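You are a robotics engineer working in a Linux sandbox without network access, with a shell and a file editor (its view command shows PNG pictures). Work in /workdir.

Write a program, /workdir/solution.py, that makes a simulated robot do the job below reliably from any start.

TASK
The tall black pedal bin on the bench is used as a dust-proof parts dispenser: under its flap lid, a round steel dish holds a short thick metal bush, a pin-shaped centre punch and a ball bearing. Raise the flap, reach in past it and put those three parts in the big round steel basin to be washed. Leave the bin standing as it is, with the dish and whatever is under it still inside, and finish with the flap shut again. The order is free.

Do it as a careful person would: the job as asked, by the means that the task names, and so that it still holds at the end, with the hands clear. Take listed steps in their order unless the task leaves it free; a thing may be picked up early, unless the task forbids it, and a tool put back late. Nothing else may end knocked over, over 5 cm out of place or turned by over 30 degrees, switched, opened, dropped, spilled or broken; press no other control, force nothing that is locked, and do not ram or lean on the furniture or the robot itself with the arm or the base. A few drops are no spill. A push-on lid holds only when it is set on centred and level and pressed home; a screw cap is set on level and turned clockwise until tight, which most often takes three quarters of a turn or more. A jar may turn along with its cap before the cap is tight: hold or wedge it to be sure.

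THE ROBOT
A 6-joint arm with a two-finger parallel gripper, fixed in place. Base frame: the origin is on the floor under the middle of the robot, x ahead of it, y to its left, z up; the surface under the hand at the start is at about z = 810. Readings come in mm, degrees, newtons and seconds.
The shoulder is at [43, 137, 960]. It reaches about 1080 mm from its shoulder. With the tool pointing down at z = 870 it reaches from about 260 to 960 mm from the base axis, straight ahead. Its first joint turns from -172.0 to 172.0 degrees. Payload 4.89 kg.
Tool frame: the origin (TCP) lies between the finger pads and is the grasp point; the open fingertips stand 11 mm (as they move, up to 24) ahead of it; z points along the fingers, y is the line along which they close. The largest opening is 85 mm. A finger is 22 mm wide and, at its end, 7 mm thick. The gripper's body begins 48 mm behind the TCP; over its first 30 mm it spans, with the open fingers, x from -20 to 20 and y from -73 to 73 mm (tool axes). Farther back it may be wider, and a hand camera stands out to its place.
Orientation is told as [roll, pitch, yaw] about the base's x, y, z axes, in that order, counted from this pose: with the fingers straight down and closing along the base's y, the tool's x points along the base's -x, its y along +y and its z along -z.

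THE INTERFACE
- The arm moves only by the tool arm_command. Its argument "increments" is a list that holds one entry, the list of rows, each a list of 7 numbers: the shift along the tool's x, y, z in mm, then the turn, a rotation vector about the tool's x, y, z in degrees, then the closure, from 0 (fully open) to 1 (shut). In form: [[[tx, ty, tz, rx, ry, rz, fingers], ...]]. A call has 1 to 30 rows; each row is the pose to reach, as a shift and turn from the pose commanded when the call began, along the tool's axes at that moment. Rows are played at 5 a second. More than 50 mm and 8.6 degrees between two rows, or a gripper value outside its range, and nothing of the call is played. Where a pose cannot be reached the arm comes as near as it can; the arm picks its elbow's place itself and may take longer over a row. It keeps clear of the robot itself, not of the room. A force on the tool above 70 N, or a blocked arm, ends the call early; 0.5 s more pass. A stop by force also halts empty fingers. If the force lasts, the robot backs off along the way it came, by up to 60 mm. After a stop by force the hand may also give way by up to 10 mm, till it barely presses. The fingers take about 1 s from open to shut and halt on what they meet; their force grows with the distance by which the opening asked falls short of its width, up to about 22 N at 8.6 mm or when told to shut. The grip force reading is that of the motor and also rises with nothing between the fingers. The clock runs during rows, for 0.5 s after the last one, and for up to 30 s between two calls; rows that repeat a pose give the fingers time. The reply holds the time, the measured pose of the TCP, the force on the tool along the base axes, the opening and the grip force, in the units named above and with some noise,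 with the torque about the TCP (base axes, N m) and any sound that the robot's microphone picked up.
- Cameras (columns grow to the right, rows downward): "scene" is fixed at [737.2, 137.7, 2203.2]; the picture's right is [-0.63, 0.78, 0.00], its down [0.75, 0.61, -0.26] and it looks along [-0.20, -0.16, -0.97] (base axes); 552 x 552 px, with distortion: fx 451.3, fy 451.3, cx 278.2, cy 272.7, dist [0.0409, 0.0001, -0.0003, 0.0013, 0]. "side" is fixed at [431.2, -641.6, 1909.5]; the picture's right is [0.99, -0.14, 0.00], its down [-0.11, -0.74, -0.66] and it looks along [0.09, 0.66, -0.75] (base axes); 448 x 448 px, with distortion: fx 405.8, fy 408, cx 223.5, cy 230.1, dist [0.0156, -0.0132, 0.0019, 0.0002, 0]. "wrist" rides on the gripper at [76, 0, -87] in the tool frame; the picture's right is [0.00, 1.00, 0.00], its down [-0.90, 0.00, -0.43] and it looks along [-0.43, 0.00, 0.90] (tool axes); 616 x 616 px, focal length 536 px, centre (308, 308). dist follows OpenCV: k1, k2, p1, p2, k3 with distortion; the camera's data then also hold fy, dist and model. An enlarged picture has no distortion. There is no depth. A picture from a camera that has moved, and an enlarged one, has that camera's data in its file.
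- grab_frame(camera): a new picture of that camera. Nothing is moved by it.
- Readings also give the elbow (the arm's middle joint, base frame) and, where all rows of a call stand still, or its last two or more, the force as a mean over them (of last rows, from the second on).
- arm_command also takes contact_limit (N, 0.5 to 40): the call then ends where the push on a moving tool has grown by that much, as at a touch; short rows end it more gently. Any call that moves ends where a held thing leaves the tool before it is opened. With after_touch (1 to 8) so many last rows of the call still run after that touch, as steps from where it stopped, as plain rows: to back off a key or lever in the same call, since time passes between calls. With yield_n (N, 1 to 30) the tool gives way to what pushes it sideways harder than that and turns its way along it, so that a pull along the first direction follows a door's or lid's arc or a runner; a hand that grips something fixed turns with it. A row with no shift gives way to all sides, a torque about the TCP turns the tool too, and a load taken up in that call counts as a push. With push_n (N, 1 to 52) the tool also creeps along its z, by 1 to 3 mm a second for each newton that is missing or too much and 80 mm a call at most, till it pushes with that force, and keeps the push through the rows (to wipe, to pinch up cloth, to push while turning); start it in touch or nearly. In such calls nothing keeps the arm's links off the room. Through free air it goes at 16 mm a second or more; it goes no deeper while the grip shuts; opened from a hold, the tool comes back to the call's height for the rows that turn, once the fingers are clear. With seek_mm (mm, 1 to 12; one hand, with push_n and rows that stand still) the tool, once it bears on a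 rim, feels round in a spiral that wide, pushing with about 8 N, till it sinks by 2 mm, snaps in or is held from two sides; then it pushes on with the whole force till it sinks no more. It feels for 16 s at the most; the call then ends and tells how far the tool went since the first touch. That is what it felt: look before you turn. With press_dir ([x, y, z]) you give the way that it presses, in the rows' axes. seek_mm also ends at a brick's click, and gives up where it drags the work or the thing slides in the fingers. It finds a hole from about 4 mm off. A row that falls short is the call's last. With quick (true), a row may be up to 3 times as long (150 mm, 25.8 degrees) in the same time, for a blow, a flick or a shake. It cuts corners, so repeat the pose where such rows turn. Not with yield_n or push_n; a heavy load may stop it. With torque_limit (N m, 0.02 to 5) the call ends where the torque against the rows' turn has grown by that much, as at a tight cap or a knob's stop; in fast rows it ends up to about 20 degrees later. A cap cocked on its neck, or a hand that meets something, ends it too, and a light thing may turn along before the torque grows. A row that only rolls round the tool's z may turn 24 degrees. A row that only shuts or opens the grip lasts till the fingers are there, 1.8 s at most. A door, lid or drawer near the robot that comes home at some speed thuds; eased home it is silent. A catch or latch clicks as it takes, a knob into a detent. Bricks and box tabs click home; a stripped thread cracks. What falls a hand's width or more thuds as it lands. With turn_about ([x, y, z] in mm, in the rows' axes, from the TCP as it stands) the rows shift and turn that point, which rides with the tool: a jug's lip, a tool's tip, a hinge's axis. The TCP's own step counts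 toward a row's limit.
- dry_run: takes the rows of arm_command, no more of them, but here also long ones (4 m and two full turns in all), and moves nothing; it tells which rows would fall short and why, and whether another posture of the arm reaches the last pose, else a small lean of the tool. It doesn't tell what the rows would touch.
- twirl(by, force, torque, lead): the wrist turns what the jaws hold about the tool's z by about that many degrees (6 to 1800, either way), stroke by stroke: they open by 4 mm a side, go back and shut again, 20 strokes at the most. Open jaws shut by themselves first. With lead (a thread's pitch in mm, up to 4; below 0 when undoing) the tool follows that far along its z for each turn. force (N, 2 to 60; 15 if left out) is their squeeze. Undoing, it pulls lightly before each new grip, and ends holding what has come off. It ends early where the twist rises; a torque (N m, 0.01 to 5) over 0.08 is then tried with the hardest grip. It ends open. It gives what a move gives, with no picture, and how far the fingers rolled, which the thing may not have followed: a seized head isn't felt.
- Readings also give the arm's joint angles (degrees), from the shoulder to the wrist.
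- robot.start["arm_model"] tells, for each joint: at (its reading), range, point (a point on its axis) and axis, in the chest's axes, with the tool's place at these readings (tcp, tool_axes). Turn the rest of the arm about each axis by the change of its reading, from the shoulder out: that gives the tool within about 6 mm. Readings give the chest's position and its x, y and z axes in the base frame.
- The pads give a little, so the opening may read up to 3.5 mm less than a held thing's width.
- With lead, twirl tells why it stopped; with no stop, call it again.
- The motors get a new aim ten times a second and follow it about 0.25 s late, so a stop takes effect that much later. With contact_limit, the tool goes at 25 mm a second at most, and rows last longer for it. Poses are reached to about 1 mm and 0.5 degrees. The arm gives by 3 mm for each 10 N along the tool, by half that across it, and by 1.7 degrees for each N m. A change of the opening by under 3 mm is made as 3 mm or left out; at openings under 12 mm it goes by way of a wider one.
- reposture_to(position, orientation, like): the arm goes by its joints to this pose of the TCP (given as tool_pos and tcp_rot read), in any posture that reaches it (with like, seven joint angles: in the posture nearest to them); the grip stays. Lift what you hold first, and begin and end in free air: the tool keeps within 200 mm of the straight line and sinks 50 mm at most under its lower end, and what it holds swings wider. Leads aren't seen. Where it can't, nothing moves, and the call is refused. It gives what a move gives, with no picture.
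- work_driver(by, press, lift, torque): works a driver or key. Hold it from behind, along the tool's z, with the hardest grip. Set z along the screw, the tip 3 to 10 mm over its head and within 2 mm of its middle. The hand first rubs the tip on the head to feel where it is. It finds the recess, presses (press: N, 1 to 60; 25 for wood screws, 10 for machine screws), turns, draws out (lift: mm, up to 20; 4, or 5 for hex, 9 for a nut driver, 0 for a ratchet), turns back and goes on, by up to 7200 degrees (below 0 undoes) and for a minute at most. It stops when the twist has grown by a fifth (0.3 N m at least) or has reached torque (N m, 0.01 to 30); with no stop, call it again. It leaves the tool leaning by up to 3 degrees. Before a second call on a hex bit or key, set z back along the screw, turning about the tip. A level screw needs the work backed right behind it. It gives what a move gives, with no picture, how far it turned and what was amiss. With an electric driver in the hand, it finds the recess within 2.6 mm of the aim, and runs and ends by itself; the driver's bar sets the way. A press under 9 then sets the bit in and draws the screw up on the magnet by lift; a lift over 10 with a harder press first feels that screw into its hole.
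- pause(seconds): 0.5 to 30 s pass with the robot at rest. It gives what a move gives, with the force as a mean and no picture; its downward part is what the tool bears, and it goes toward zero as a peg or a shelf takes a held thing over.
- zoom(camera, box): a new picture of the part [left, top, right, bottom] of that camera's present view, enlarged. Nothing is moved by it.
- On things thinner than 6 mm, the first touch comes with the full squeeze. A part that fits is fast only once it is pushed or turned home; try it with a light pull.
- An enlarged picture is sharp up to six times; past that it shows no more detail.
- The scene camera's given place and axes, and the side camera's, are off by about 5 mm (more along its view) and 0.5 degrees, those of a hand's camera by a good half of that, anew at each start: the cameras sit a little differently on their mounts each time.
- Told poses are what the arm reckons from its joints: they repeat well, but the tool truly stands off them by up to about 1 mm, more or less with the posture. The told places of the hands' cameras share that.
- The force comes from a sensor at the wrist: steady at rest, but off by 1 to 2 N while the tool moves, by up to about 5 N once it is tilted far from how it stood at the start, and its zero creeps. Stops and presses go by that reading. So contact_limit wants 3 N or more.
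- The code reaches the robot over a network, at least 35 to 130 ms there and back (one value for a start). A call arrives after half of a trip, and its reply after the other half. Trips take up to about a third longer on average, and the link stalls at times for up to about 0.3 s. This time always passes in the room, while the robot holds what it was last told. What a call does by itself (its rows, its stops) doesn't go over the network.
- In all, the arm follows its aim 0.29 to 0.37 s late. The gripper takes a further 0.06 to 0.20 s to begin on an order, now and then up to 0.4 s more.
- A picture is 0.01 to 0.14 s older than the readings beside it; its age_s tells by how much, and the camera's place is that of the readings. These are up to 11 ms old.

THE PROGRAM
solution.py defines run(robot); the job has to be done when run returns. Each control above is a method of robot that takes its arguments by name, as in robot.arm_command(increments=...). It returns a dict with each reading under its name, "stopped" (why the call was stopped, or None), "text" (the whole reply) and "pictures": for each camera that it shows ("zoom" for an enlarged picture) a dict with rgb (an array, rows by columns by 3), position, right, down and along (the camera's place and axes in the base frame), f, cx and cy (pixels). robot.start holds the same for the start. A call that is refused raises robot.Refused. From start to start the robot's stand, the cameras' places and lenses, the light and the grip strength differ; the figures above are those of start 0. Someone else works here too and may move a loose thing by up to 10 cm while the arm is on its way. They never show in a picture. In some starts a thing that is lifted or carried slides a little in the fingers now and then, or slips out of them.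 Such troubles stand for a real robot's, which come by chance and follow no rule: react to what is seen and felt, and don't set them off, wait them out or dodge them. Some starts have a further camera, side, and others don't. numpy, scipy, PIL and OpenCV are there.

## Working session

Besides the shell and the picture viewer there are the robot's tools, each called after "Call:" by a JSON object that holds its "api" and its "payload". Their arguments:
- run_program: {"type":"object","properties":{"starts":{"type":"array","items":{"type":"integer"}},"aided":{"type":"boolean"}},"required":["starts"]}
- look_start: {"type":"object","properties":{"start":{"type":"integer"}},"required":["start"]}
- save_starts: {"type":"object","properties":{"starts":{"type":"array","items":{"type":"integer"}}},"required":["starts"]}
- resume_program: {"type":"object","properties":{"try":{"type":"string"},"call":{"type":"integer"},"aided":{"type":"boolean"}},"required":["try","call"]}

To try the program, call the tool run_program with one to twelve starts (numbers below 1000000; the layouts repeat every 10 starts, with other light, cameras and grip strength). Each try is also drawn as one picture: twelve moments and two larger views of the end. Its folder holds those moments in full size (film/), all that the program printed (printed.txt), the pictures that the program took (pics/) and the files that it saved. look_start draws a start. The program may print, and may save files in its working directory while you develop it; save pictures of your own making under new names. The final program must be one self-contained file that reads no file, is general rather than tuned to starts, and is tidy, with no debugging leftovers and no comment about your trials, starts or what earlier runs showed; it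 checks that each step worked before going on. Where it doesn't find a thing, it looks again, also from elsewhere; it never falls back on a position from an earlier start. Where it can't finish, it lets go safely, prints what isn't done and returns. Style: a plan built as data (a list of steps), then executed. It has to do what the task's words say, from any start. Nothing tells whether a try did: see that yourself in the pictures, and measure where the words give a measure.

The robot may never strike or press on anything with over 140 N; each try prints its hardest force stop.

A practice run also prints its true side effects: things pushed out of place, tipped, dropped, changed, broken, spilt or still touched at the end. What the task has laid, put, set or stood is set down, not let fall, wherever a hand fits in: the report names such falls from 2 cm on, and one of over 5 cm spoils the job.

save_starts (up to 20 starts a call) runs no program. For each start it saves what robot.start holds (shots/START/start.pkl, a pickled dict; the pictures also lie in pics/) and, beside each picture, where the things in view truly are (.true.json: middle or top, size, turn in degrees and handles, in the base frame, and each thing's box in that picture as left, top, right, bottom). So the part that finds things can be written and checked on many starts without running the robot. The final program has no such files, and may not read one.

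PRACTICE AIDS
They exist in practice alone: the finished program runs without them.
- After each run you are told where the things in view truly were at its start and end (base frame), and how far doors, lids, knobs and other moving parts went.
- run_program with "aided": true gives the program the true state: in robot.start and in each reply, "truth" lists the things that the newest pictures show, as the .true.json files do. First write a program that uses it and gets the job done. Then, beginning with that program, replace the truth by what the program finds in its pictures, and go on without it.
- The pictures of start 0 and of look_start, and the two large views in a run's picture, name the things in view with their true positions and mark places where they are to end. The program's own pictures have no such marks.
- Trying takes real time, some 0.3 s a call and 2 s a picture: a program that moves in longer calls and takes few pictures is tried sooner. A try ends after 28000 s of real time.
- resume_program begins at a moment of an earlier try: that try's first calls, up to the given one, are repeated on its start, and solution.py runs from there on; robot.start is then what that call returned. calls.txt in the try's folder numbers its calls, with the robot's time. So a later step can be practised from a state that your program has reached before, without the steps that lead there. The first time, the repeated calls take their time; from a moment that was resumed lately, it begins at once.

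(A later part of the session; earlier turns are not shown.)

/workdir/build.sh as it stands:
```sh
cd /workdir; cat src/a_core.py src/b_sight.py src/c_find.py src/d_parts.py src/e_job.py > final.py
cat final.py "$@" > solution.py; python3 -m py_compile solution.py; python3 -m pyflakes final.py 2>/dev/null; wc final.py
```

View /workdir/v.png

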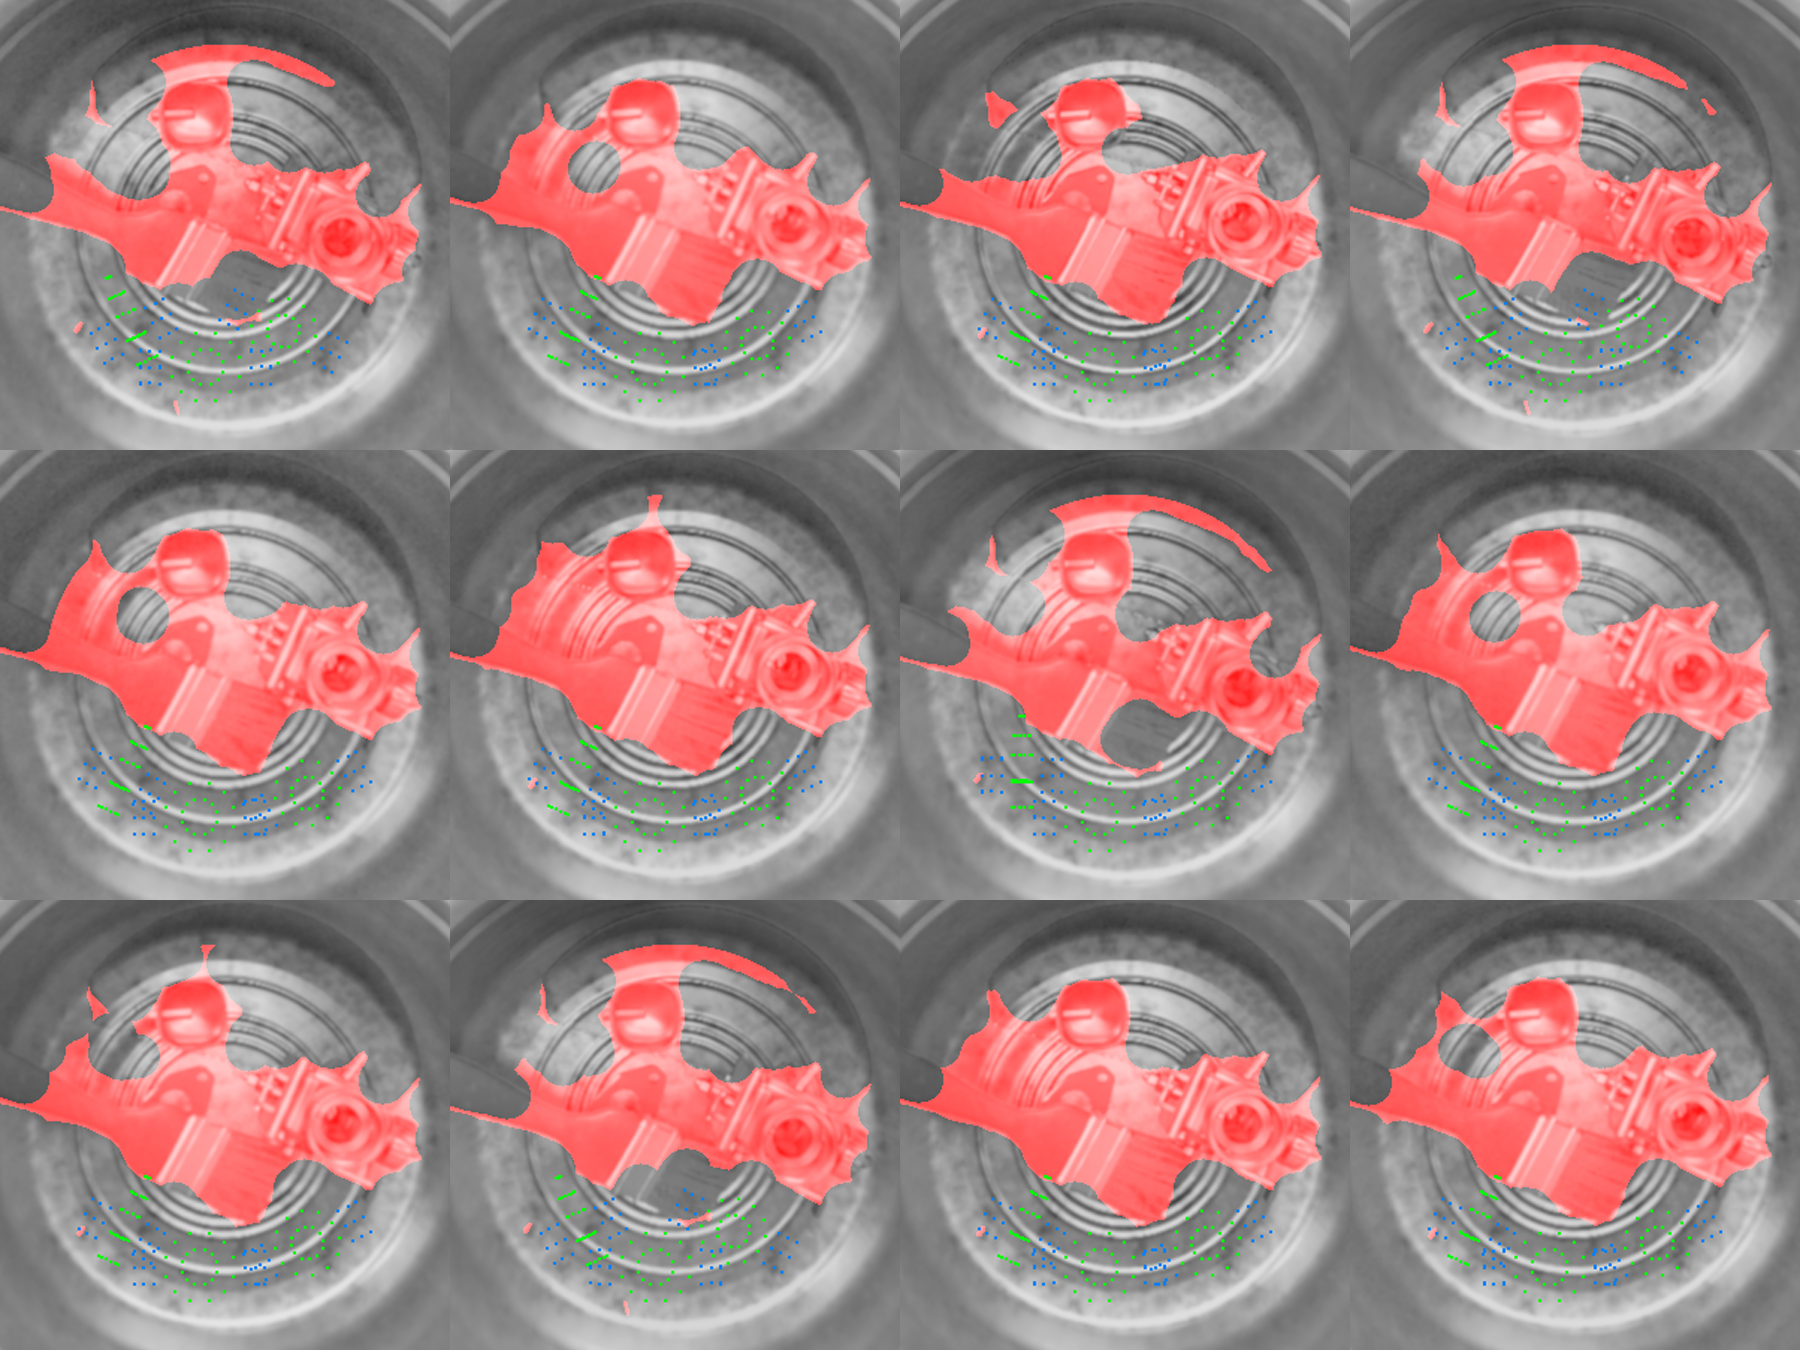

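```bash
cd /workdir && sh build.sh src/dev.py && cat src/dev.py && cat src/e_job.py
```

```text
 1258  6982 58287 final.py


# DEV
import time as _t, builtins as _b
_f = open('trace.txt', 'w')
def _p(*a): _b.print(*a, file=_f, flush=True)
np.set_printoptions(precision=1, suppress=True, linewidth=200)
def print(*a): _b.print(*a); _p('!!!', *a)
def _wrap(name):
    f = globals()[name]
    def g(*a, **k):
        t = _t.time(); r = f(*a, **k)
        _p('   ', name, str(r if name != 'fit' else round(r[1], 2))[:230].replace('\n', ''), '%.1fs' % (_t.time() - t)); return r
    globals()[name] = g
for _n in ('find_flap', 'find_front', 'find_dish', 'calibrate', 'find_basin', 'changed_area'): _wrap(_n)
_fp = find_part
def find_part(*a, **k):
    r = _fp(*a, **k); _p('    find_part', r.part.name, r.middle, r.axis.round(2).tolist(), round(r.score, 2)); return r
def _wrapm(cls, name):
    f = getattr(cls, name)
    def g(self, *a, **k):
        r = f(self, *a, **k); arm = getattr(self, 'arm', self); q = arm.reply
        extra = r if isinstance(r, (bool, float, TabGrip)) else (r.place, round(bearing_of(r.axes[:, 0])), r.opening) if isinstance(r, Grasp) else r.middle if isinstance(r, Sighting) else ''
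        _p(name, q['time_s'], q['tool_pos'], 'F', q['ft_force'], 'w', q['width'], arm.joints.round().astype(int).tolist(), str(arm.halted)[:40], extra); return r
    setattr(cls, name, g)
for _n in ('travel', 'feel_tab', 'choose_tab_grip', 'choose_grasp', 'pick', 'set_down', 'put_in_basin', 'reach_tab', 'leave_tab', 'flap_is_shut'): _wrapm(Job, _n)
for _n in ('touch', 'fingers'): _wrapm(Arm, _n)
_cp = Arm.can_play
def _can(self, poses):
    r = _cp(self, poses)
    if not r: _p('REFUSED WAY')
    return r
Arm.can_play = _can
_rd = Arm.read
def _read(self, reply):
    _rd(self, reply)
    for l in reply['text'].split('\n'):
        if 'sound' in l or 'heard' in l or 'thud' in l or 'left the' in l: _p('   SOUND', reply['time_s'], l)
Arm.read = _read


# ---------------------------------------------------------------- the job

def view_pose(target, distance, side, lean=0.0):
    """The hand's pose for a look at the target, with the camera on that side of the hand and the tool leaning so far."""
    axes = turn(np.cross(side, UP), lean) @ axes_from(-UP, side)
    along = axes @ turn((0, 1, 0), -CAMERA_LEAN) @ UP
    return target - along * distance - axes @ CAMERA_PLACE, axes


@dataclass
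class TabGrip:
    """The fingers above and below the tab, coming in from one of its ends at a slant that changes as the flap rises."""
    side: int
    slants: tuple

    def pose(self, pedal_bin, angle, back=0.0):
        slant = np.interp(angle, (SHUT, OPEN), self.slants)
        axes = turn(UP, self.side * slant) @ axes_from(-pedal_bin.front, -self.side * pedal_bin.axis)
        out = FLAP_RADIUS + 5.5 + 9 * math.sin(math.radians(slant))
        tips = pedal_bin.centre + pedal_bin.front * out - self.side * pedal_bin.axis * 17
        return pedal_bin.swung((tips - (tip_reach(CAGE) + back) * axes[:, 2], axes), angle)

    def arc(self, pedal_bin, first, last):
        return [self.pose(pedal_bin, angle) for angle in np.linspace(first, last, 29)[1:]]


class Job:
    def __init__(self, robot):
        self.robot, self.arm = robot, Arm(robot)
        self.kin = self.arm.kin
        self.mount = np.zeros(6)
        self.bin = self.basin = self.dish = None
        self.flap_views, self.basin_pose, self.basin_floor, self.tab_grip = [], None, None, None
        self.in_dish, self.in_basin, self.failed_grasps = {}, {}, []
        self.held = None
        self.way_out = []

    # Moving and looking.

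    def room(self, joints):
        """How far the arm, with what it holds, keeps from the bin and from the things on the bench."""
        centres, radii = self.kin.balls(joints, self.arm.opening)
        if self.bin is None:
            gaps = centres[..., 2] - (BENCH_Z + FLAP_HEIGHT + FLAP_DOME)
        else:
            gaps = np.minimum(self.bin.distance(centres), centres[..., 2] - CLUTTER_Z)
        return (gaps - radii).min(-1) - (15.0 if self.held else 0.0)

    def is_free(self, pose):
        joints = self.kin.solve(pose)
        return (joints is not None and self.kin.spare(joints) > 4 and self.room(joints)[0] > 5
                and self.kin.own_room(joints)[0] > 5)

    def move(self, poses, **options):
        if not self.arm.play(poses, **options):
            raise Trouble(f"the arm was stopped: {self.arm.halted}")

    def go_straight(self, pose, step=40.0, **options):
        self.move(straight(self.arm.pose, pose, step), **options)

    def travel(self, pose):
        goal = self.kin.solve(pose)
        for way in ways(self.kin, self.arm.joints, goal, self.room) if goal is not None else ():
            poses = self.kin.poses(way)[:-1] + [pose]
            if self.arm.can_play(poses):
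                self.move(poses)
                self.arm.settle(pose)
                return
        raise Trouble("the arm finds no free way")

    def back_out(self):
        """Leave a tight place by the way that was noted on going in."""
        poses, self.way_out = self.way_out, []
        if poses:
            nearest = int(np.argmin([np.linalg.norm(place - self.arm.place) for place, _ in poses]))
            self.move(straight(self.arm.pose, poses[nearest], 20.0) + poses[nearest + 1:])

    def picture(self, camera):
        return self.robot.grab_frame(camera=camera)["pictures"][camera]

    def look(self, poses):
        """A view of the hand's camera from the first of these poses that is free."""
        pose = next(filter(self.is_free, poses), None)
        if pose is None:
            raise Trouble("there is no free place to look from")
        self.travel(pose)
        return View(self.picture("wrist"), self.mount)

    def rise(self):
        height = BENCH_Z + FLAP_HEIGHT + 180
        self.go_straight((self.arm.place * FLAT + max(self.arm.place[2], height) * UP, self.arm.axes))

    def search(self, likeness, height, examine):
        """Examine the places that far views rate highest, with the arm at one lookout after another."""
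        places = grid(height * UP, 1080, 6.0).reshape(-1, 3)
        out = np.hypot(places[:, 0], places[:, 1])
        places = places[(out > 250) & (out < 1080) & (places[:, 0] > -300)]
        for lookout in (None, 40, -40, 0, 75, -70):
            pictures = []
            if lookout is not None:
                self.look(view_pose(650 * heading(lookout) + height * UP, distance, -heading(lookout)) for distance in (520, 440))
                pictures.append(shrunk(self.picture("wrist"), 3))
            pictures += [self.picture(camera) for camera in self.robot.start["pictures"] if camera != "wrist"]
            scores = sum(np.maximum(np.concatenate([likeness(view, some) for some in np.array_split(places, 12)]) - 0.25, 0)
                         for view in map(View, pictures))
            near = places[np.argmax(scores)]
            if scores.max() > 0.05:
                if examine(near):
                    return
                places = places[np.linalg.norm(places - near, axis=1) > 60]
        raise Trouble("it is nowhere to be seen")

    # The basin.

    def basin_poses(self, rim):
        return [view_pose(rim + 30 * unit(rim * FLAT), distance, turn(UP, yaw) @ -unit(rim * FLAT), lean)
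                for yaw in (0, 35, -35) for distance in (440, 400) for lean in (0, -6, -12, -18)]

    def examine_basin(self, near):
        for _ in range(2):
            if not any(map(self.is_free, self.basin_poses(near))):
                return False
            view = self.look(self.basin_poses(near))
            basin = find_basin(view, near, near * FLAT)
            if basin is None:
                return False
            self.basin, self.basin_pose, self.basin_floor = basin, self.arm.pose, basin_map(view, basin)
            if np.linalg.norm((basin.rim - near) * FLAT) < 35:
                break
            near = basin.rim
        return True

    def locate_basin(self):
        self.search(basin_likeness, BENCH_Z + 140, self.examine_basin)

    def follow_basin(self):
        """Look at the basin again, in case it has been moved. Returns the map of its floor."""
        for poses in ([self.basin_pose], self.basin_poses(self.basin.rim)[8:], self.basin_poses(self.basin.rim)[16:]):
            view = self.look(poses + self.basin_poses(self.basin.rim))
            basin = find_basin(view, self.basin.rim, self.basin.axes[:, 0])
            if basin is not None:
                self.basin = basin
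                return basin_map(view, basin)
        raise Trouble("the basin is no longer to be seen")

    # The bin and its flap.

    def flap_poses(self, centre, side):
        across = side * np.cross(UP, unit(centre * FLAT))
        return [view_pose(centre, 310, turn(UP, yaw) @ across, CAMERA_LEAN) for yaw in (0, 25, -25, 50, -50)]

    def examine_flap(self, near):
        """Measure the shut flap and its tab from above, in two views that are half a turn apart."""
        views, centre = [], near
        for side in (1, -1):
            if not any(map(self.is_free, self.flap_poses(centre, side))):
                return False
            views.append(self.look(self.flap_poses(centre, side)))
            centre = find_flap(views[-1], centre)
            if centre is None:
                return False
        centre, _ = calibrate(self.mount, views, centre)
        front = find_front(views, centre)
        if front is None:
            return False
        self.bin, self.flap_views, self.dish = Bin(centre, front), views, None
        return True

    def locate_bin(self):
        self.search(flap_likeness, BENCH_Z + FLAP_HEIGHT, self.examine_flap)

    def choose_tab_grip(self):
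        """A grip on the tab with which the arm can follow the flap all the way, clear of the bin."""
        near_side = 1 if self.bin.axis @ self.bin.centre > 0 else -1
        angles = [SHUT, *np.linspace(SHUT, OPEN, 15), OPEN]
        backs = [TAB_APPROACH] + [0.0] * 15 + [TAB_APPROACH]
        for side in (near_side, -near_side):
            for slants in ((25, 46), (40, 46), (25, 60), (40, 60), (10, 46), (25, 30), (10, 30), (55, 60), (0, 10), (55, 75)):
                grip = TabGrip(side, slants)
                track = self.kin.follow([grip.pose(self.bin, angle, back) for angle, back in zip(angles, backs)])
                if track is None or self.kin.own_room(track).min() < 5:
                    continue
                centres, radii = self.kin.balls(track, TAB_OPENING)
                gaps = [np.minimum(replace(self.bin, flap=(angle,)).distance(c), c[:, 2] - CLUTTER_Z) - radii
                        for angle, c in zip(angles, centres)]
                if np.min(gaps, axis=0)[radii > FINGER_BALL].min() > 0:
                    return grip
        raise Trouble("the arm cannot follow the tab")

    def reach_tab(self, angle):
        self.arm.fingers(TAB_OPENING)
        before = self.tab_grip.pose(self.bin, angle, TAB_APPROACH)
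        self.travel(before)
        self.way_out = [before]
        self.go_straight(self.tab_grip.pose(self.bin, angle), contact_limit=5.0)

    def feel_tab(self, depth):
        """Press lightly on the tab from above. Returns the height of its middle."""
        place, axes = self.tab_grip.pose(self.bin, SHUT)
        if not self.arm.touch(place - depth * UP, axes):
            raise Trouble("the fingers do not find the tab")
        return self.arm.place[2] + self.arm.opening / 2 - TAB_TOP

    def leave_tab(self, angle):
        self.go_straight(self.tab_grip.pose(self.bin, angle))
        self.arm.fingers(TAB_OPENING)
        self.way_out = [self.tab_grip.pose(self.bin, angle, TAB_APPROACH)]
        self.back_out()

    def raise_flap(self):
        if self.tab_grip is not None:
            self.arm.fingers(MAX_OPENING)
            if not self.examine_flap(self.bin.centre):
                self.locate_bin()
        self.tab_grip = grip = self.choose_tab_grip()
        self.reach_tab(SHUT)
        self.bin.centre[2] = self.feel_tab(TAB_OPENING / 2 + 10)
        self.go_straight(grip.pose(self.bin, SHUT))
        self.arm.fingers(CAGE)
        self.bin.flap = (SHUT, OPEN)
        self.way_out = grip.arc(self.bin, OPEN, SHUT) + self.way_out
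        self.move(grip.arc(self.bin, SHUT, OPEN + 1))
        self.leave_tab(OPEN)
        self.survey_dish()
        self.bin.flap = (OPEN,)

    def shut_flap(self):
        if self.bin is None or self.bin.flap == (SHUT,) and self.tab_grip is None:
            return
        if self.bin.flap == (OPEN,):
            self.follow_dish(self.look(self.dish_poses(0)))
        elif self.flap_is_shut():
            return
        grip = self.tab_grip
        self.bin.flap = (SHUT, OPEN)
        self.reach_tab(OPEN)
        self.arm.fingers(0)
        caught = 2 < self.arm.opening < 10
        self.arm.fingers(CAGE)
        if not caught:
            raise Trouble("the tab is not between the fingers")
        self.way_out = grip.arc(self.bin, SHUT, OPEN) + self.way_out
        self.move(grip.arc(self.bin, OPEN, 4.0))
        if self.feel_tab(CAGE / 2 + 4) > self.bin.centre[2] + 3:
            raise Trouble("the flap does not come down onto the rim")
        self.leave_tab(SHUT)
        self.bin.flap = (SHUT,)
        if not self.flap_is_shut():
            raise Trouble("the flap is not seen to be shut")

    def flap_is_shut(self):
        self.arm.fingers(MAX_OPENING)
        for side in (-1, 1):
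            view = self.look(self.flap_poses(self.bin.centre, side))
            centre = find_flap(view, self.bin.centre)
            if centre is not None and abs(centre[2] - self.bin.centre[2]) < 12 and find_front([view], centre) is not None:
                return True
        return False

    # The dish and the parts.

    def dish_poses(self, way):
        floor = self.bin.centre - DISH_DOWN * UP if self.dish is None else self.dish
        return [view_pose(floor, distance, turn(UP, way + yaw) @ self.bin.front)
                for yaw in (0, 20, -20, 40, -40) for distance in (290, 315)]

    def follow_dish(self, view):
        """Update the dish's place from a view, and the bin's too if they have been moved together."""
        floor = find_dish(view, self.dish, 0)
        if floor is None:
            raise Trouble("the dish is not to be seen")
        if np.linalg.norm(floor - self.dish) > 15:
            self.bin.centre, self.flap_views = self.bin.centre + (floor - self.dish) * FLAT, []
        self.dish = floor

    def survey_dish(self, turned=0):
        """Measure the dish and the parts that are still in it, in views from three sides."""
        self.arm.fingers(MAX_OPENING)
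        views = [self.look(self.dish_poses(way + turned)) for way in (0, -80, 80)]
        if self.dish is None:
            floors = [find_dish(view, self.bin.centre - DISH_DOWN * UP, 40) for view in views]
            floors = [floor for floor in floors if floor is not None]
            if len(floors) < 2:
                raise Trouble("the dish is not to be seen")
            _, self.dish = calibrate(self.mount, self.flap_views, self.bin.centre, views, np.median(floors, axis=0))
        else:
            self.follow_dish(views[0])
        self.in_dish = {}
        for part in PARTS:
            sighting = None if part in self.in_basin else find_in_dish(part, views, self.dish, self.in_dish.values())
            if sighting is not None:
                self.in_dish[part] = sighting

    def hover(self, grasp):
        return grasp.place * FLAT + (self.bin.centre[2] + 65) * UP, grasp.axes

    def choose_grasp(self, part):
        """The grasp that leaves the most room round the fingers and the hand."""
        others = [sighting for other, sighting in self.in_dish.items() if other is not part]

        def merit(grasp):
            track = self.kin.follow([self.hover(grasp), grasp.pose])
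            if track is None:
                return -np.inf
            fingers = finger_points(grasp.opening) @ grasp.axes.T + grasp.place
            tight = min([dish_distance(fingers, self.dish).min(), *(other.distance(fingers).min() for other in others)])
            centres, radii = self.kin.balls(track, grasp.opening)
            wall = (self.bin.distance(centres, hollow=True) - radii).min()
            again = sum(np.linalg.norm(g.place - grasp.place) < 3 and angle_between(g.axes, grasp.axes) < 25
                        for g in self.failed_grasps)
            return (min(tight, wall, (grasp.opening - grasp.width) / 2) + 0.1 * min(tight, 10) + 0.06 * min(wall, 25)
                    - 0.005 * angle_between(grasp.axes, self.arm.axes) - 4 * again)

        grasp = max(grasps(self.in_dish[part], self.dish), key=merit)
        if merit(grasp) < -10:
            raise Trouble("the fingers cannot get round it")
        return grasp

    def aim(self, part):
        """Bring the hand above the part, and see from there that it still lies as it did. Returns the grasp."""
        for attempt in range(4):
            if part not in self.in_dish:
                self.survey_dish(turned=(0, 30, -30, 15)[attempt])
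            if part not in self.in_dish:
                if attempt:
                    break
                continue
            grasp = self.choose_grasp(part)
            self.arm.fingers(grasp.opening)
            self.travel(self.hover(grasp))
            view = View(self.picture("wrist"), self.mount)
            self.follow_dish(view)
            planned = self.in_dish.pop(part)
            seen = find_in_dish(part, [view], self.dish)
            if seen is not None:
                self.in_dish[part] = seen
                off = grasp.axes.T @ (seen.middle - planned.middle)
                if np.all(np.abs(off) < (4.0, 2.5, 1.0)) and abs(seen.axis @ planned.axis) > 0.99:
                    return grasp
        raise Trouble("it is not to be seen in the dish")

    def check_hold(self):
        if self.held and self.arm.opening < self.held.width - 6:
            self.held = None
            raise Trouble("it slipped out of the fingers")

    def pick(self, part):
        grasp = self.aim(part)
        del self.in_dish[part]
        self.way_out = [self.hover(grasp)]
        self.failed_grasps.append(grasp)
        above = grasp.place + 45 * UP, grasp.axes
        self.go_straight(above, contact_limit=8.0)
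        self.arm.settle(above)
        self.arm.line(*grasp.pose, step=5.0, contact_limit=4.0)
        if self.arm.place[2] > grasp.place[2] + 4 and self.arm.touch(*grasp.pose) and self.arm.place[2] > grasp.place[2] + 4:
            raise Trouble("the fingers met something on the way down")
        self.arm.fingers(0)
        if abs(self.arm.opening - grasp.width) > 4.5:
            self.arm.fingers(grasp.opening)
            raise Trouble("the fingers did not close on it")
        self.failed_grasps.pop()
        self.held = grasp
        self.go_straight(above, step=10.0)
        self.back_out()
        self.check_hold()

    def set_down(self, pose, hover, highest):
        """Lower the held part until it rests, at most so far above the pose, and let go. Returns whether it did."""
        down = pose[1][:, 2]
        self.travel(hover)
        self.way_out = [hover]
        self.arm.line(pose[0] - 25 * down, pose[1], contact_limit=6.0)
        rests = self.arm.touch(pose[0] + 15 * down, pose[1]) and (pose[0] - self.arm.place) @ down < highest
        self.check_hold()
        if rests:
            self.arm.fingers(self.held.width + RELEASE_PLAY)
            self.held = None
            self.go_straight((self.arm.place - 30 * down, pose[1]), step=10.0)
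        self.back_out()
        return rests

    def put_in_basin(self, part):
        self.follow_basin()
        self.check_hold()
        refused = []
        for pose, lying in free_spots(self.basin, clutter_map(self.basin_floor), self.held, self.in_basin.values()):
            hover = pose[0] + 175 * self.basin.normal, pose[1]
            if any(np.linalg.norm(pose[0] - place) < 30 for place in refused) or not self.kin.follow([hover, pose]):
                continue
            if self.set_down(pose, hover, highest=18.0 + 6 * len(refused)):
                return lying
            refused.append(pose[0])
            if len(refused) == 3:
                break
        raise Trouble("there is no free place for it in the basin")

    def transfer(self, part):
        if self.held is None:
            self.pick(part)
        lying = self.put_in_basin(part)
        self.in_basin[part] = lying
        self.arm.fingers(MAX_OPENING)
        before, self.basin_floor = self.basin_floor, self.follow_basin()
        if changed_area(before, self.basin_floor, lying.middle, 60) < 100:
            del self.in_basin[part]
            raise Trouble("it is not seen in the basin")

    def recover(self):
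        if self.held and self.arm.opening < self.held.width - 6:
            self.held = None
        self.back_out()

    def let_go(self):
        """Put a part that is still in the fingers back where it was taken."""
        if self.held:
            self.set_down(self.held.pose, self.hover(self.held), highest=20.0)


# ---------------------------------------------------------------- the plan

@dataclass
class Step:
    """One step of the plan. It is done only if the step that it needs was."""
    name: str
    action: callable
    arguments: tuple = ()
    needs: str = ""
    tries: int = 3


PLAN = [
    Step("lift the hand", Job.rise),
    Step("find the basin", Job.locate_basin, needs="lift the hand", tries=2),
    Step("find the bin", Job.locate_bin, needs="find the basin", tries=2),
    Step("raise the flap", Job.raise_flap, needs="find the bin"),
    *(Step(f"put the {part.name} in the basin", Job.transfer, (part,), needs="raise the flap", tries=4) for part in PARTS),
    Step("shut the flap", Job.shut_flap),
]


def succeeds(name, action, *arguments):
    try:
        action(*arguments)
    except (Trouble, arguments[0].robot.Refused) as trouble:
        print(f"{name}: {trouble}")
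        return False
    return True


def run(robot):
    job, done = Job(robot), {""}
    for step in PLAN:
        for _ in range(step.tries if step.needs in done else 0):
            if succeeds(step.name, step.action, job, *step.arguments):
                done.add(step.name)
                break
            succeeds("back out", Job.recover, job)
        else:
            succeeds("let go", Job.let_go, job)
    missing = [step.name for step in PLAN if step.name not in done]
    print("Not done: " + "; ".join(missing) if missing else "The three parts are in the basin and the flap is shut.")
```

```bash
cd /workdir && cat src/a_core.py src/b_sight.py
```

```text
"""Move a bush, a centre punch and a ball bearing from the dish in a pedal bin to a steel basin.

Lengths are in mm, angles in degrees, places in the robot's base frame.
"""
import math
from dataclasses import dataclass, replace

import cv2
import numpy as np
from scipy import ndimage
from scipy.optimize import least_squares
from scipy.spatial.transform import Rotation

UP = np.array([0.0, 0.0, 1.0])
FLAT = np.array([1.0, 1.0, 0.0])

# The robot: its hand, the hand's camera, and the post with the sensor head beside its turret.
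MAX_OPENING = 85.0
FINGER_HALF_WIDTH, FINGER_BALL = 11.0, 14.0
TIP_REACH = ([0, 14, 28, 42, 56, 70, 85], [23.8, 24.2, 23.6, 22.0, 19.7, 16.0, 10.8])
CAMERA_PLACE = np.array([76.0, 0.0, -87.0])
CAMERA_LEAN = 25.5
MOUNT_SPREAD = [2.0, 2.0, 4.0, 0.3, 0.3, 0.3]
POST, POST_RADIUS = np.array([-60.0, -170.0, 0.0]), 22.0
HEAD, HEAD_RADIUS = np.array([-150.0, -70.0, 1686.0]), 250.0

# The bench, and the height above which nothing but the bin stands on it.
BENCH_Z = 810.0
CLUTTER_Z = BENCH_Z + 200.0

# The bin. Heights count from the middle of the shut flap's edge, where the hinge and the tab lie.
FLAP_HEIGHT = 351.0
FLAP_RADIUS = 125.0
FLAP_EDGE_TOP = 5.0
FLAP_DOME = 32.0
SHUT, OPEN = 0.0, 92.5
HINGE_BACK, HINGE_DOWN = 125.0, 2.0
TAB_OUT, TAB_HALF_WIDTH, TAB_TOP = 145.0, 35.0, 4.0
BIN_INNER_RADIUS, BIN_RIM_DOWN = 117.0, 6.0
# The fingers come to the tab over this distance and this wide open, and then close to a loose cage round it.
TAB_APPROACH, TAB_OPENING, CAGE = 35.0, 38.0, 14.0

# The dish, with heights counted from its floor, and the basin, counted from its floor too.
DISH_DOWN = 113.0
DISH_RADIUS, DISH_INNER_RADIUS, DISH_FLOOR_RADIUS, DISH_HEIGHT = 75.0, 71.0, 63.25, 28.5
BASIN_FLOOR_RADIUS, BASIN_HEIGHT = 122.0, 102.0
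# The basin's rings as radius, height, and 1 where the edge is darker on its outside or -1 where it is brighter.
BASIN_RINGS = [(212.0, 102.0, 1), (181.0, 99.0, -1), (96.5, -1.0, -1), (98.5, 1.0, 1), (171.5, 82.0, -1), (175.5, 86.0, 1)]


class Trouble(Exception):
    """A step could not be done."""


# ---------------------------------------------------------------- geometry

def unit(v):
    v = np.asarray(v, float)
    return v / np.linalg.norm(v)


def heading(degrees):
    a = math.radians(degrees)
    return np.array([math.cos(a), math.sin(a), 0.0])


def bearing_of(v):
    return math.degrees(math.atan2(v[1], v[0]))


def turn(axis, degrees):
    return cv2.Rodrigues(unit(axis) * math.radians(degrees))[0]


def axes_from(z, x):
    """Axes as columns, with that z and an x as near as can be to the one given."""
    z = unit(z)
    x = unit(np.asarray(x, float) - np.dot(x, z) * z)
    return np.column_stack([x, np.cross(z, x), z])


def angle_between(a, b):
    return math.degrees(np.linalg.norm(cv2.Rodrigues(a.T @ b)[0]))


def tip_reach(opening):
    """How far the fingertips stand ahead of the TCP."""
    return float(np.interp(opening, *TIP_REACH))


def straight(start, end, step=40.0, swing=7.0):
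    """Poses along the straight way from one pose (place, axes) to another."""
    (p0, r0), (p1, r1) = start, end
    spin = Rotation.from_matrix(r0.T @ r1).as_rotvec()
    n = max(1, math.ceil(np.linalg.norm(p1 - p0) / step), math.ceil(math.degrees(np.linalg.norm(spin)) / swing))
    return [(p0 + (p1 - p0) * k / n, r0 @ cv2.Rodrigues(spin * k / n)[0]) for k in range(1, n + 1)]


def cylinder_distance(points, centre, axis, radius, low, high):
    """Signed distance of points from a solid cylinder that spans low to high along its axis."""
    d = points - centre
    along = d @ axis
    out = np.linalg.norm(d - along[..., None] * axis, axis=-1) - radius
    over = np.maximum(low - along, along - high)
    return np.hypot(np.maximum(out, 0), np.maximum(over, 0)) + np.minimum(np.maximum(out, over), 0)


@dataclass
class Bin:
    """The pedal bin. flap holds each angle that its flap may stand at."""
    centre: np.ndarray
    front: np.ndarray
    flap: tuple = (SHUT,)

    @property
    def axis(self):
        return np.cross(self.front, UP)

    def swung(self, pose, angle):
        """Where a pose that is fixed to the shut flap gets to with the flap at that angle."""
        hinge, r = self.centre - HINGE_BACK * self.front - HINGE_DOWN * UP, turn(self.axis, angle)
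        return hinge + r @ (pose[0] - hinge), r @ pose[1]

    def distance(self, points, hollow=False):
        gaps = cylinder_distance(points, self.centre, UP, FLAP_RADIUS, -FLAP_HEIGHT, -BIN_RIM_DOWN)
        if hollow:
            d = points - self.centre
            out = np.hypot(d[..., 0], d[..., 1])
            wall, over = np.maximum(BIN_INNER_RADIUS - out, out - FLAP_RADIUS), d[..., 2] + BIN_RIM_DOWN
            gaps = np.where(over > 0, np.hypot(np.maximum(wall, 0), over), wall)
        for angle in self.flap:
            centre, axes = self.swung((self.centre, np.eye(3)), angle)
            tab = centre + axes @ self.front * (TAB_OUT - TAB_HALF_WIDTH)
            gaps = np.min([gaps, cylinder_distance(points, centre, axes[:, 2], FLAP_RADIUS, -5.0, FLAP_DOME),
                           cylinder_distance(points, tab, axes[:, 2], TAB_HALF_WIDTH + 8, -TAB_TOP, TAB_TOP)], axis=0)
        return gaps


@dataclass
class Basin:
    """The middle of the basin's floor, and axes with z out of the floor and x away from the robot."""
    floor: np.ndarray
    axes: np.ndarray

    @property
    def normal(self):
        return self.axes[:, 2]

    @property
    def rim(self):
        return self.floor + BASIN_HEIGHT * self.normal


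# ---------------------------------------------------------------- the arm

class Kinematics:
    """The arm's joints, as robot.start tells them: a turret, three parallel joints and two more at the wrist."""

    def __init__(self, start):
        model = start["arm_model"]
        self.used = [i for i, a in enumerate(model["axis"]) if np.linalg.norm(a) > 0.5]
        chest, origin = np.array(start["chest axes"], float).T, np.array(start["chest position"], float)
        self.home = np.array(model["at"], float)[self.used]
        self.low, self.high = np.array(model["range"], float)[self.used].T
        self.points = p = np.array(model["point"], float)[self.used] @ chest.T + origin
        self.axes = a = np.array([unit(chest @ np.array(model["axis"][i])) for i in self.used])
        self.tcp = chest @ np.array(model["tcp"], float) + origin
        self.tool = Rotation.from_matrix(chest @ np.array(model["tool_axes"], float).T).as_matrix()
        self.hand = float((self.tcp - p[4]) @ self.tool[:, 2])
        wrist = self.tcp - self.hand * self.tool[:, 2]
        self.sideways = float((wrist - p[0]) @ a[1])
        self.knuckle = float((p[3] - wrist) @ a[4])
        self.upper, self.fore = (float(np.linalg.norm(np.cross(p[i + 1] - p[i], a[1]))) for i in (1, 2))
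        self.zero = self.home - self.angles((self.tcp, self.tool))

    def chain(self, joints):
        """For each row of joint angles: the TCP's place and axes, a point on each joint's axis, and those axes."""
        angles = np.radians(np.atleast_2d(joints) - self.home)
        r, t, points, axes = np.tile(np.eye(3), (len(angles), 1, 1)), np.zeros((len(angles), 3)), [], []
        for point, axis, angle in zip(self.points, self.axes, angles.T):
            points.append(r @ point + t)
            axes.append(r @ axis)
            k = np.cross(np.eye(3), axis)
            r = r @ (np.eye(3) + np.sin(angle)[:, None, None] * k + (1 - np.cos(angle))[:, None, None] * (k @ k))
            t = points[-1] - r @ point
        return r @ self.tcp + t, r @ self.tool, points, axes

    def poses(self, joints):
        return list(zip(*self.chain(joints)[:2]))

    def angles(self, pose):
        """The six angles of the elbow-up posture, each up to a constant, or None."""
        x, y, z = pose[1].T
        wrist = pose[0] - self.hand * z - self.points[0]
        out = math.hypot(wrist[0], wrist[1])
        if out < abs(self.sideways) + 1:
            return None
        turret = bearing_of(wrist) - math.degrees(math.asin(self.sideways / out))
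        ahead, left = heading(turret), heading(turret + 90)
        if abs(z @ left) > 0.999:
            return None
        pin = unit(np.cross(left, z))
        end = wrist + self.knuckle * pin
        bend = ((end @ ahead) ** 2 + end[2] ** 2 - self.upper ** 2 - self.fore ** 2) / (2 * self.upper * self.fore)
        if abs(bend) > 1:
            return None
        elbow = math.acos(bend)
        shoulder = math.atan2(end @ ahead, end[2]) - math.atan2(self.fore * math.sin(elbow), self.upper + self.fore * bend)
        rest = [shoulder, elbow, shoulder + elbow - math.atan2(pin @ ahead, pin[2]), math.acos(z @ left),
                -math.atan2(pin @ y, pin @ x)]
        return np.array([turret, *np.degrees(rest)])

    def spare(self, joints):
        """How many degrees are left to the nearest joint limit, stretched elbow or singular wrist."""
        elbow, wrist = joints[..., 2], joints[..., 4]
        return np.min([(joints - self.low).min(-1), (self.high - joints).min(-1), (elbow - 10) / 2,
                       wrist - 15, 160 - wrist], axis=0)

    def solve(self, pose):
        """Joint angles for a pose, or None where the arm cannot take it."""
        angles = self.angles(pose)
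        if angles is None:
            return None
        middle = (self.low + self.high) / 2
        joints = (angles + self.zero - middle + 180) % 360 - 180 + middle
        return joints if self.spare(joints) > 2 else None

    def follow(self, poses):
        """Joint angles along a path of poses, or None where the arm cannot follow it."""
        track = []
        for pose in poses:
            joints = self.solve(pose)
            if joints is None or (track and np.abs(joints - track[-1]).max() > 60):
                return None
            track.append(joints)
        return track

    def balls(self, joints, opening):
        """Centres (for each row of joint angles) and radii of balls that cover the hand and the links."""
        p, r, points, axes = self.chain(joints)
        hand, radii = hand_balls(opening)
        centres, radii = [p[:, None] + hand @ r.transpose(0, 2, 1)], [radii]
        wrist = p - self.hand * r[:, :, 2]
        elbow = points[2] + ((points[1] - points[2]) * axes[1]).sum(1, keepdims=True) * axes[1]
        for a, b, radius, count in [(wrist - 15 * r[:, :, 2], p - 165 * r[:, :, 2], 48, 3),
                                    (points[4] + 15 * axes[4], wrist, 52, 3), (points[3] + 15 * axes[3], points[4], 52, 4),
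                                    (points[2], points[3], 52, 8), (elbow, points[2], 70, 2)]:
            centres.append(a[:, None] + (b - a)[:, None] * np.linspace(0, 1, count)[:, None])
            radii.append(np.full(count, radius))
        return np.concatenate(centres, axis=1), np.concatenate(radii)

    def own_room(self, joints):
        """Roughly how far the arm keeps from the robot's own post and head."""
        centres, radii = self.balls(joints, MAX_OPENING)
        post = np.linalg.norm((centres - POST) * FLAT, axis=-1) - POST_RADIUS
        return (np.minimum(post, np.linalg.norm(centres - HEAD, axis=-1) - HEAD_RADIUS) - radii).min(-1)


def hand_balls(opening):
    """Centres (tool frame) and radii of balls that cover the hand and its camera."""
    side, tip = opening / 2, tip_reach(opening)
    balls = [(0, 0, -55, 28), (0, 0, -100, 42), (0, 0, -135, 42), (86, 0, -95, 20), (-40, 0, -90, 22)]
    for s in (-1, 1):
        balls += [(0, s * (side + 4), tip - 10, FINGER_BALL - 2), (0, s * (side + 8), tip - 28, FINGER_BALL),
                  (0, s * (side + 16), tip - 46, 18), (0, s * (side / 2 + 36), -46, 18), (0, s * 56, -68, 18)]
    balls = np.array(balls, float)
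    return balls[:, :3], balls[:, 3]


def ways(kin, start, goal, room):
    """Yields safe ways from start to goal, as joint angles a row's step apart, bent away from what room(joints) tells of."""
    def curve(bends, count):
        t = np.linspace(0, 1, count)[:, None]
        return start + (goal - start) * t + np.sin(np.pi * t * [1, 2, 3]) @ bends.reshape(3, 6)

    def wanted(measure, gap):
        first, last = measure(np.array([start, goal]))
        return np.minimum(gap, np.minimum(first + np.linspace(0, 300, 30), last + np.linspace(300, 0, 30)))

    def cost(bends):
        track = curve(bends, 30)
        return np.r_[np.maximum(from_things - room(track), 0), np.maximum(from_robot - kin.own_room(track), 0),
                     5 * np.maximum(2.5 - kin.spare(track), 0), 0.25 * bends]

    rng, from_things = np.random.default_rng(0), wanted(room, 45.0)
    for attempt in range(8):
        from_robot = wanted(kin.own_room, 30.0 + 10 * attempt)
        bends = np.r_[rng.normal(0, 12, 6) * (attempt > 0), np.zeros(12)]
        if np.abs(cost(bends)).max() > 3:
            bends = least_squares(cost, bends, x_scale=10.0, max_nfev=25, ftol=1e-2).x
        track = curve(bends, 240)
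        gaps = room(track)
        if gaps.min() > min(18.0, gaps[0] - 2, gaps[-1] - 2) and kin.spare(track[8:-8]).min() > 0:
            p, r, _, _ = kin.chain(track)
            swing = np.degrees(Rotation.from_matrix(r[1:] @ r[:-1].transpose(0, 2, 1)).magnitude())
            rows = np.r_[0, np.cumsum(np.maximum(np.linalg.norm(np.diff(p, axis=0), axis=1) / 38, swing / 7) + 1e-9)]
            marks = np.linspace(0, rows[-1], math.ceil(rows[-1]) + 1)[1:]
            yield np.column_stack([np.interp(marks, rows, column) for column in track.T])


class Arm:
    """The robot's controls, in poses of the base frame."""

    def __init__(self, robot):
        self.robot = robot
        self.kin = Kinematics(robot.start)
        self.closure = 0.0
        self.read(robot.start)

    def read(self, reply):
        self.reply = reply
        self.place = np.array(reply["tool_pos"], float)
        self.axes = Rotation.from_euler("xyz", reply["tcp_rot"], degrees=True).as_matrix() @ np.diag([-1.0, 1.0, -1.0])
        self.joints = np.array(reply["joint angles"], float)[self.kin.used]
        self.opening = float(reply["width"])
        self.halted = reply["stopped"] or ("out of reach" if "out of reach" in reply["text"] else None)

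    @property
    def pose(self):
        return self.place, self.axes

    def rows(self, poses):
        rows = [[*(self.axes.T @ (p - self.place)), *Rotation.from_matrix(self.axes.T @ r).as_rotvec(degrees=True), self.closure]
                for p, r in poses]
        return [np.round(rows, 3).tolist()]

    def can_play(self, poses):
        thinned = poses[::-math.ceil(len(poses) / 30)][::-1]
        return "short by" not in self.robot.dry_run(increments=self.rows(thinned))["text"]

    def play(self, poses, **options):
        """Go through the poses, five a second. Returns whether the arm got through them all."""
        for first in range(0, len(poses), 30):
            self.read(self.robot.arm_command(increments=self.rows(poses[first:first + 30]), **options))
            if self.halted:
                return False
        return True

    def line(self, place, axes=None, step=40.0, **options):
        return self.play(straight(self.pose, (place, self.axes if axes is None else axes), step), **options)

    def settle(self, pose):
        """Take up what is left between the measured pose and the one wanted."""
        for _ in range(2):
            if np.linalg.norm(pose[0] - self.place) > 0.8 or angle_between(pose[1], self.axes) > 0.4:
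                self.line(*pose)

    def touch(self, place, axes):
        """Creep toward a place. Returns whether something firm stopped the hand short of it."""
        for attempt in range(5):
            before = self.place
            if self.line(place, axes, step=2.0, contact_limit=3.0):
                return False
            if attempt and np.linalg.norm(self.place - before) < 1.5:
                break
        return True

    def fingers(self, opening):
        self.closure = float(np.clip(1 - opening / MAX_OPENING, 0, 1))
        self.play([self.pose] * 2)


# ---------------------------------------------------------------- pictures

def sample(image, pixels):
    """The image's values at pixels, which are given as column + 1j * row; 0 outside."""
    return ndimage.map_coordinates(image, [pixels.imag, pixels.real], order=1)


def shrunk(picture, factor):
    """The picture as a camera with so many times fewer pixels each way would take it."""
    rgb = cv2.resize(picture["rgb"], None, fx=1 / factor, fy=1 / factor, interpolation=cv2.INTER_AREA)
    return {**picture, "rgb": rgb, **{key: picture[key] / factor for key in ("f", "fy", "cx", "cy") if key in picture}}


class View:
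    """A picture with its camera. mount is a shift and a turn, in the camera's axes, that correct its told pose."""

    def __init__(self, picture, mount=np.zeros(6)):
        self.rgb, self.mount = np.asarray(picture["rgb"], np.float32), mount
        self.place = np.array(picture["position"], float)
        self.axes = np.column_stack([picture["right"], picture["down"], picture["along"]])
        self.fx, self.fy = picture["f"], picture.get("fy", picture["f"])
        self.middle = picture["cx"] + 1j * picture["cy"]
        self.distortion = picture.get("dist", np.zeros(2))[:2]
        self.grey = cv2.GaussianBlur(np.sqrt(self.rgb.mean(2) + 8), (0, 0), 0.9)
        down, right = np.gradient(self.grey)
        slope = right + 1j * down + 1e-7
        size = np.abs(slope)
        self.grain = float(np.quantile(size, 0.3))
        rows, columns = np.indices(size.shape)
        pixels, way = columns + 1j * rows, slope / size
        crest = (size >= sample(size, pixels + way)) & (size > sample(size, pixels - way))
        self.edges = crest * way ** 2 * size ** 2 / (size ** 2 + (4 * self.grain) ** 2)
        self.blurred = {}

    def local(self, points):
        axes = self.axes @ cv2.Rodrigues(np.radians(self.mount[3:]))[0]
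        return (points - self.place - self.axes @ self.mount[:3]) @ axes

    def project(self, points):
        p = self.local(points)
        w = (p[..., 0] + 1j * p[..., 1]) / np.maximum(p[..., 2], 1.0)
        out = np.minimum(w.real ** 2 + w.imag ** 2, 2.0)
        w = w * (1 + out * (self.distortion[0] + out * self.distortion[1]))
        return self.middle + self.fx * w.real + 1j * self.fy * w.imag

    def trace(self, outline):
        """The pixels of an outline, and the directions across it."""
        pixels = self.project(outline[..., 0, :])
        along = self.project(outline[..., 0, :] + outline[..., 1, :]) - pixels
        return pixels, 1j * along / (np.abs(along) + 1e-9)

    def shows(self, pixels, margin=2):
        rows, columns = self.grey.shape
        return ((pixels.real > margin) & (pixels.real < columns - 1 - margin)
                & (pixels.imag > margin) & (pixels.imag < rows - 1 - margin))

    def erase(self, outline, width):
        """Leave out the edges that run along this outline from now on."""
        pixels, across = self.trace(outline)
        pixels = (pixels[:, None] + across[:, None] * np.arange(-width, width + 0.1, 0.5) + 0.5 + 0.5j)
        inside = self.shows(pixels)
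        where = pixels.imag[inside].astype(int), pixels.real[inside].astype(int)
        parallel = (self.edges[where] * np.broadcast_to(across[:, None], pixels.shape)[inside].conj() ** 2).real
        self.edges[where] *= parallel < 0.8 * np.abs(self.edges[where])
        self.blurred = {}

    def support(self, outline, blur):
        """For each point of an outline, from -1 to 1, how well an edge runs along it within about blur pixels."""
        if blur not in self.blurred:
            self.blurred[blur] = ndimage.gaussian_filter(self.edges, blur) * blur * math.sqrt(2 * math.pi)
        pixels, across = self.trace(outline)
        inside = self.shows(pixels)
        pixels = np.where(inside, pixels + 0.5 + 0.5j, 0)
        found = self.blurred[blur][pixels.imag.astype(int), pixels.real.astype(int)]
        return inside * np.clip((found * across.conj() ** 2).real, -1, 1)


def circle(radius, height=0.0, count=48, arc=(0, 360)):
    """An outline: for each of its points, the place and the direction in which it runs."""
    a = np.radians(arc[0] + (arc[1] - arc[0]) * (np.arange(count) + 0.5) / count)
    out = np.column_stack([np.cos(a), np.sin(a), 0 * a])
    return np.stack([out * radius + height * UP, np.cross(UP, out)], axis=1)


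def segment(a, b, count):
    a, b = np.array(a, float), np.array(b, float)
    return np.array([(a + (b - a) * (k + 0.5) / count, unit(b - a)) for k in range(count)])


def placed(outline, places, axes=np.eye(3)):
    """The outline turned to those axes and set at one place, or at each of many."""
    return outline @ axes.T + np.asarray(places)[..., None, None, :] * [[1], [0]]


def grid(middle, half, step, axes=np.eye(3)):
    """Places on a square in the plane of the first two axes."""
    marks = np.arange(-round(half / step), round(half / step) + 1) * step
    return middle + marks[:, None, None] * axes[:, 0] + marks[None, :, None] * axes[:, 1]


def fit(sightings, guess, spread, reaches):
    """The values near guess at which sightings(values), a list of (view, outline, sign), lies on the edges.

    sign is 1 for an edge that is darker on the outside of a circle, -1 for one that is brighter, 0 for either.
    Also returns the share of the outlines in sight that found an edge.
    """
    values = guess = np.array(guess, float)
    for reach in reaches:
        steps = np.arange(-reach, reach + 0.1, 0.25)
        matches = []
        for view, outline, sign in sightings(values):
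            pixels, across = view.trace(outline)
            rays = pixels[:, None] + across[:, None] * steps
            slope = sample(view.grey, rays - across[:, None] / 2) - sample(view.grey, rays + across[:, None] / 2)
            slope = slope * sign if sign else np.abs(slope)
            best = np.argmax(slope * (1 - 0.5 * (steps / reach) ** 2), axis=1)
            size = np.maximum(slope[np.arange(len(best)), best], 0)
            seen = view.shows(pixels, reach + 2)
            matches.append((pixels + across * steps[best], across, seen * size / np.hypot(size, 5 * view.grain), seen))

        def misses(x):
            return np.concatenate([((view.project(outline[:, 0]) - edge) * across.conj()).real
                                   for (view, outline, _), (edge, across, _, _) in zip(sightings(x), matches)])

        weight = np.concatenate([m[2] for m in matches])
        for _ in range(3):
            trust = weight / np.hypot(1, misses(values) / (0.3 * reach))
            values = least_squares(lambda x: np.r_[trust * misses(x), 2 * (x - guess) / spread], values, max_nfev=4).x
    found = (weight > 0.5) & (np.abs(misses(values)) < 1.2)
    return values, found.sum() / max(1, sum(m[3].sum() for m in matches))
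```

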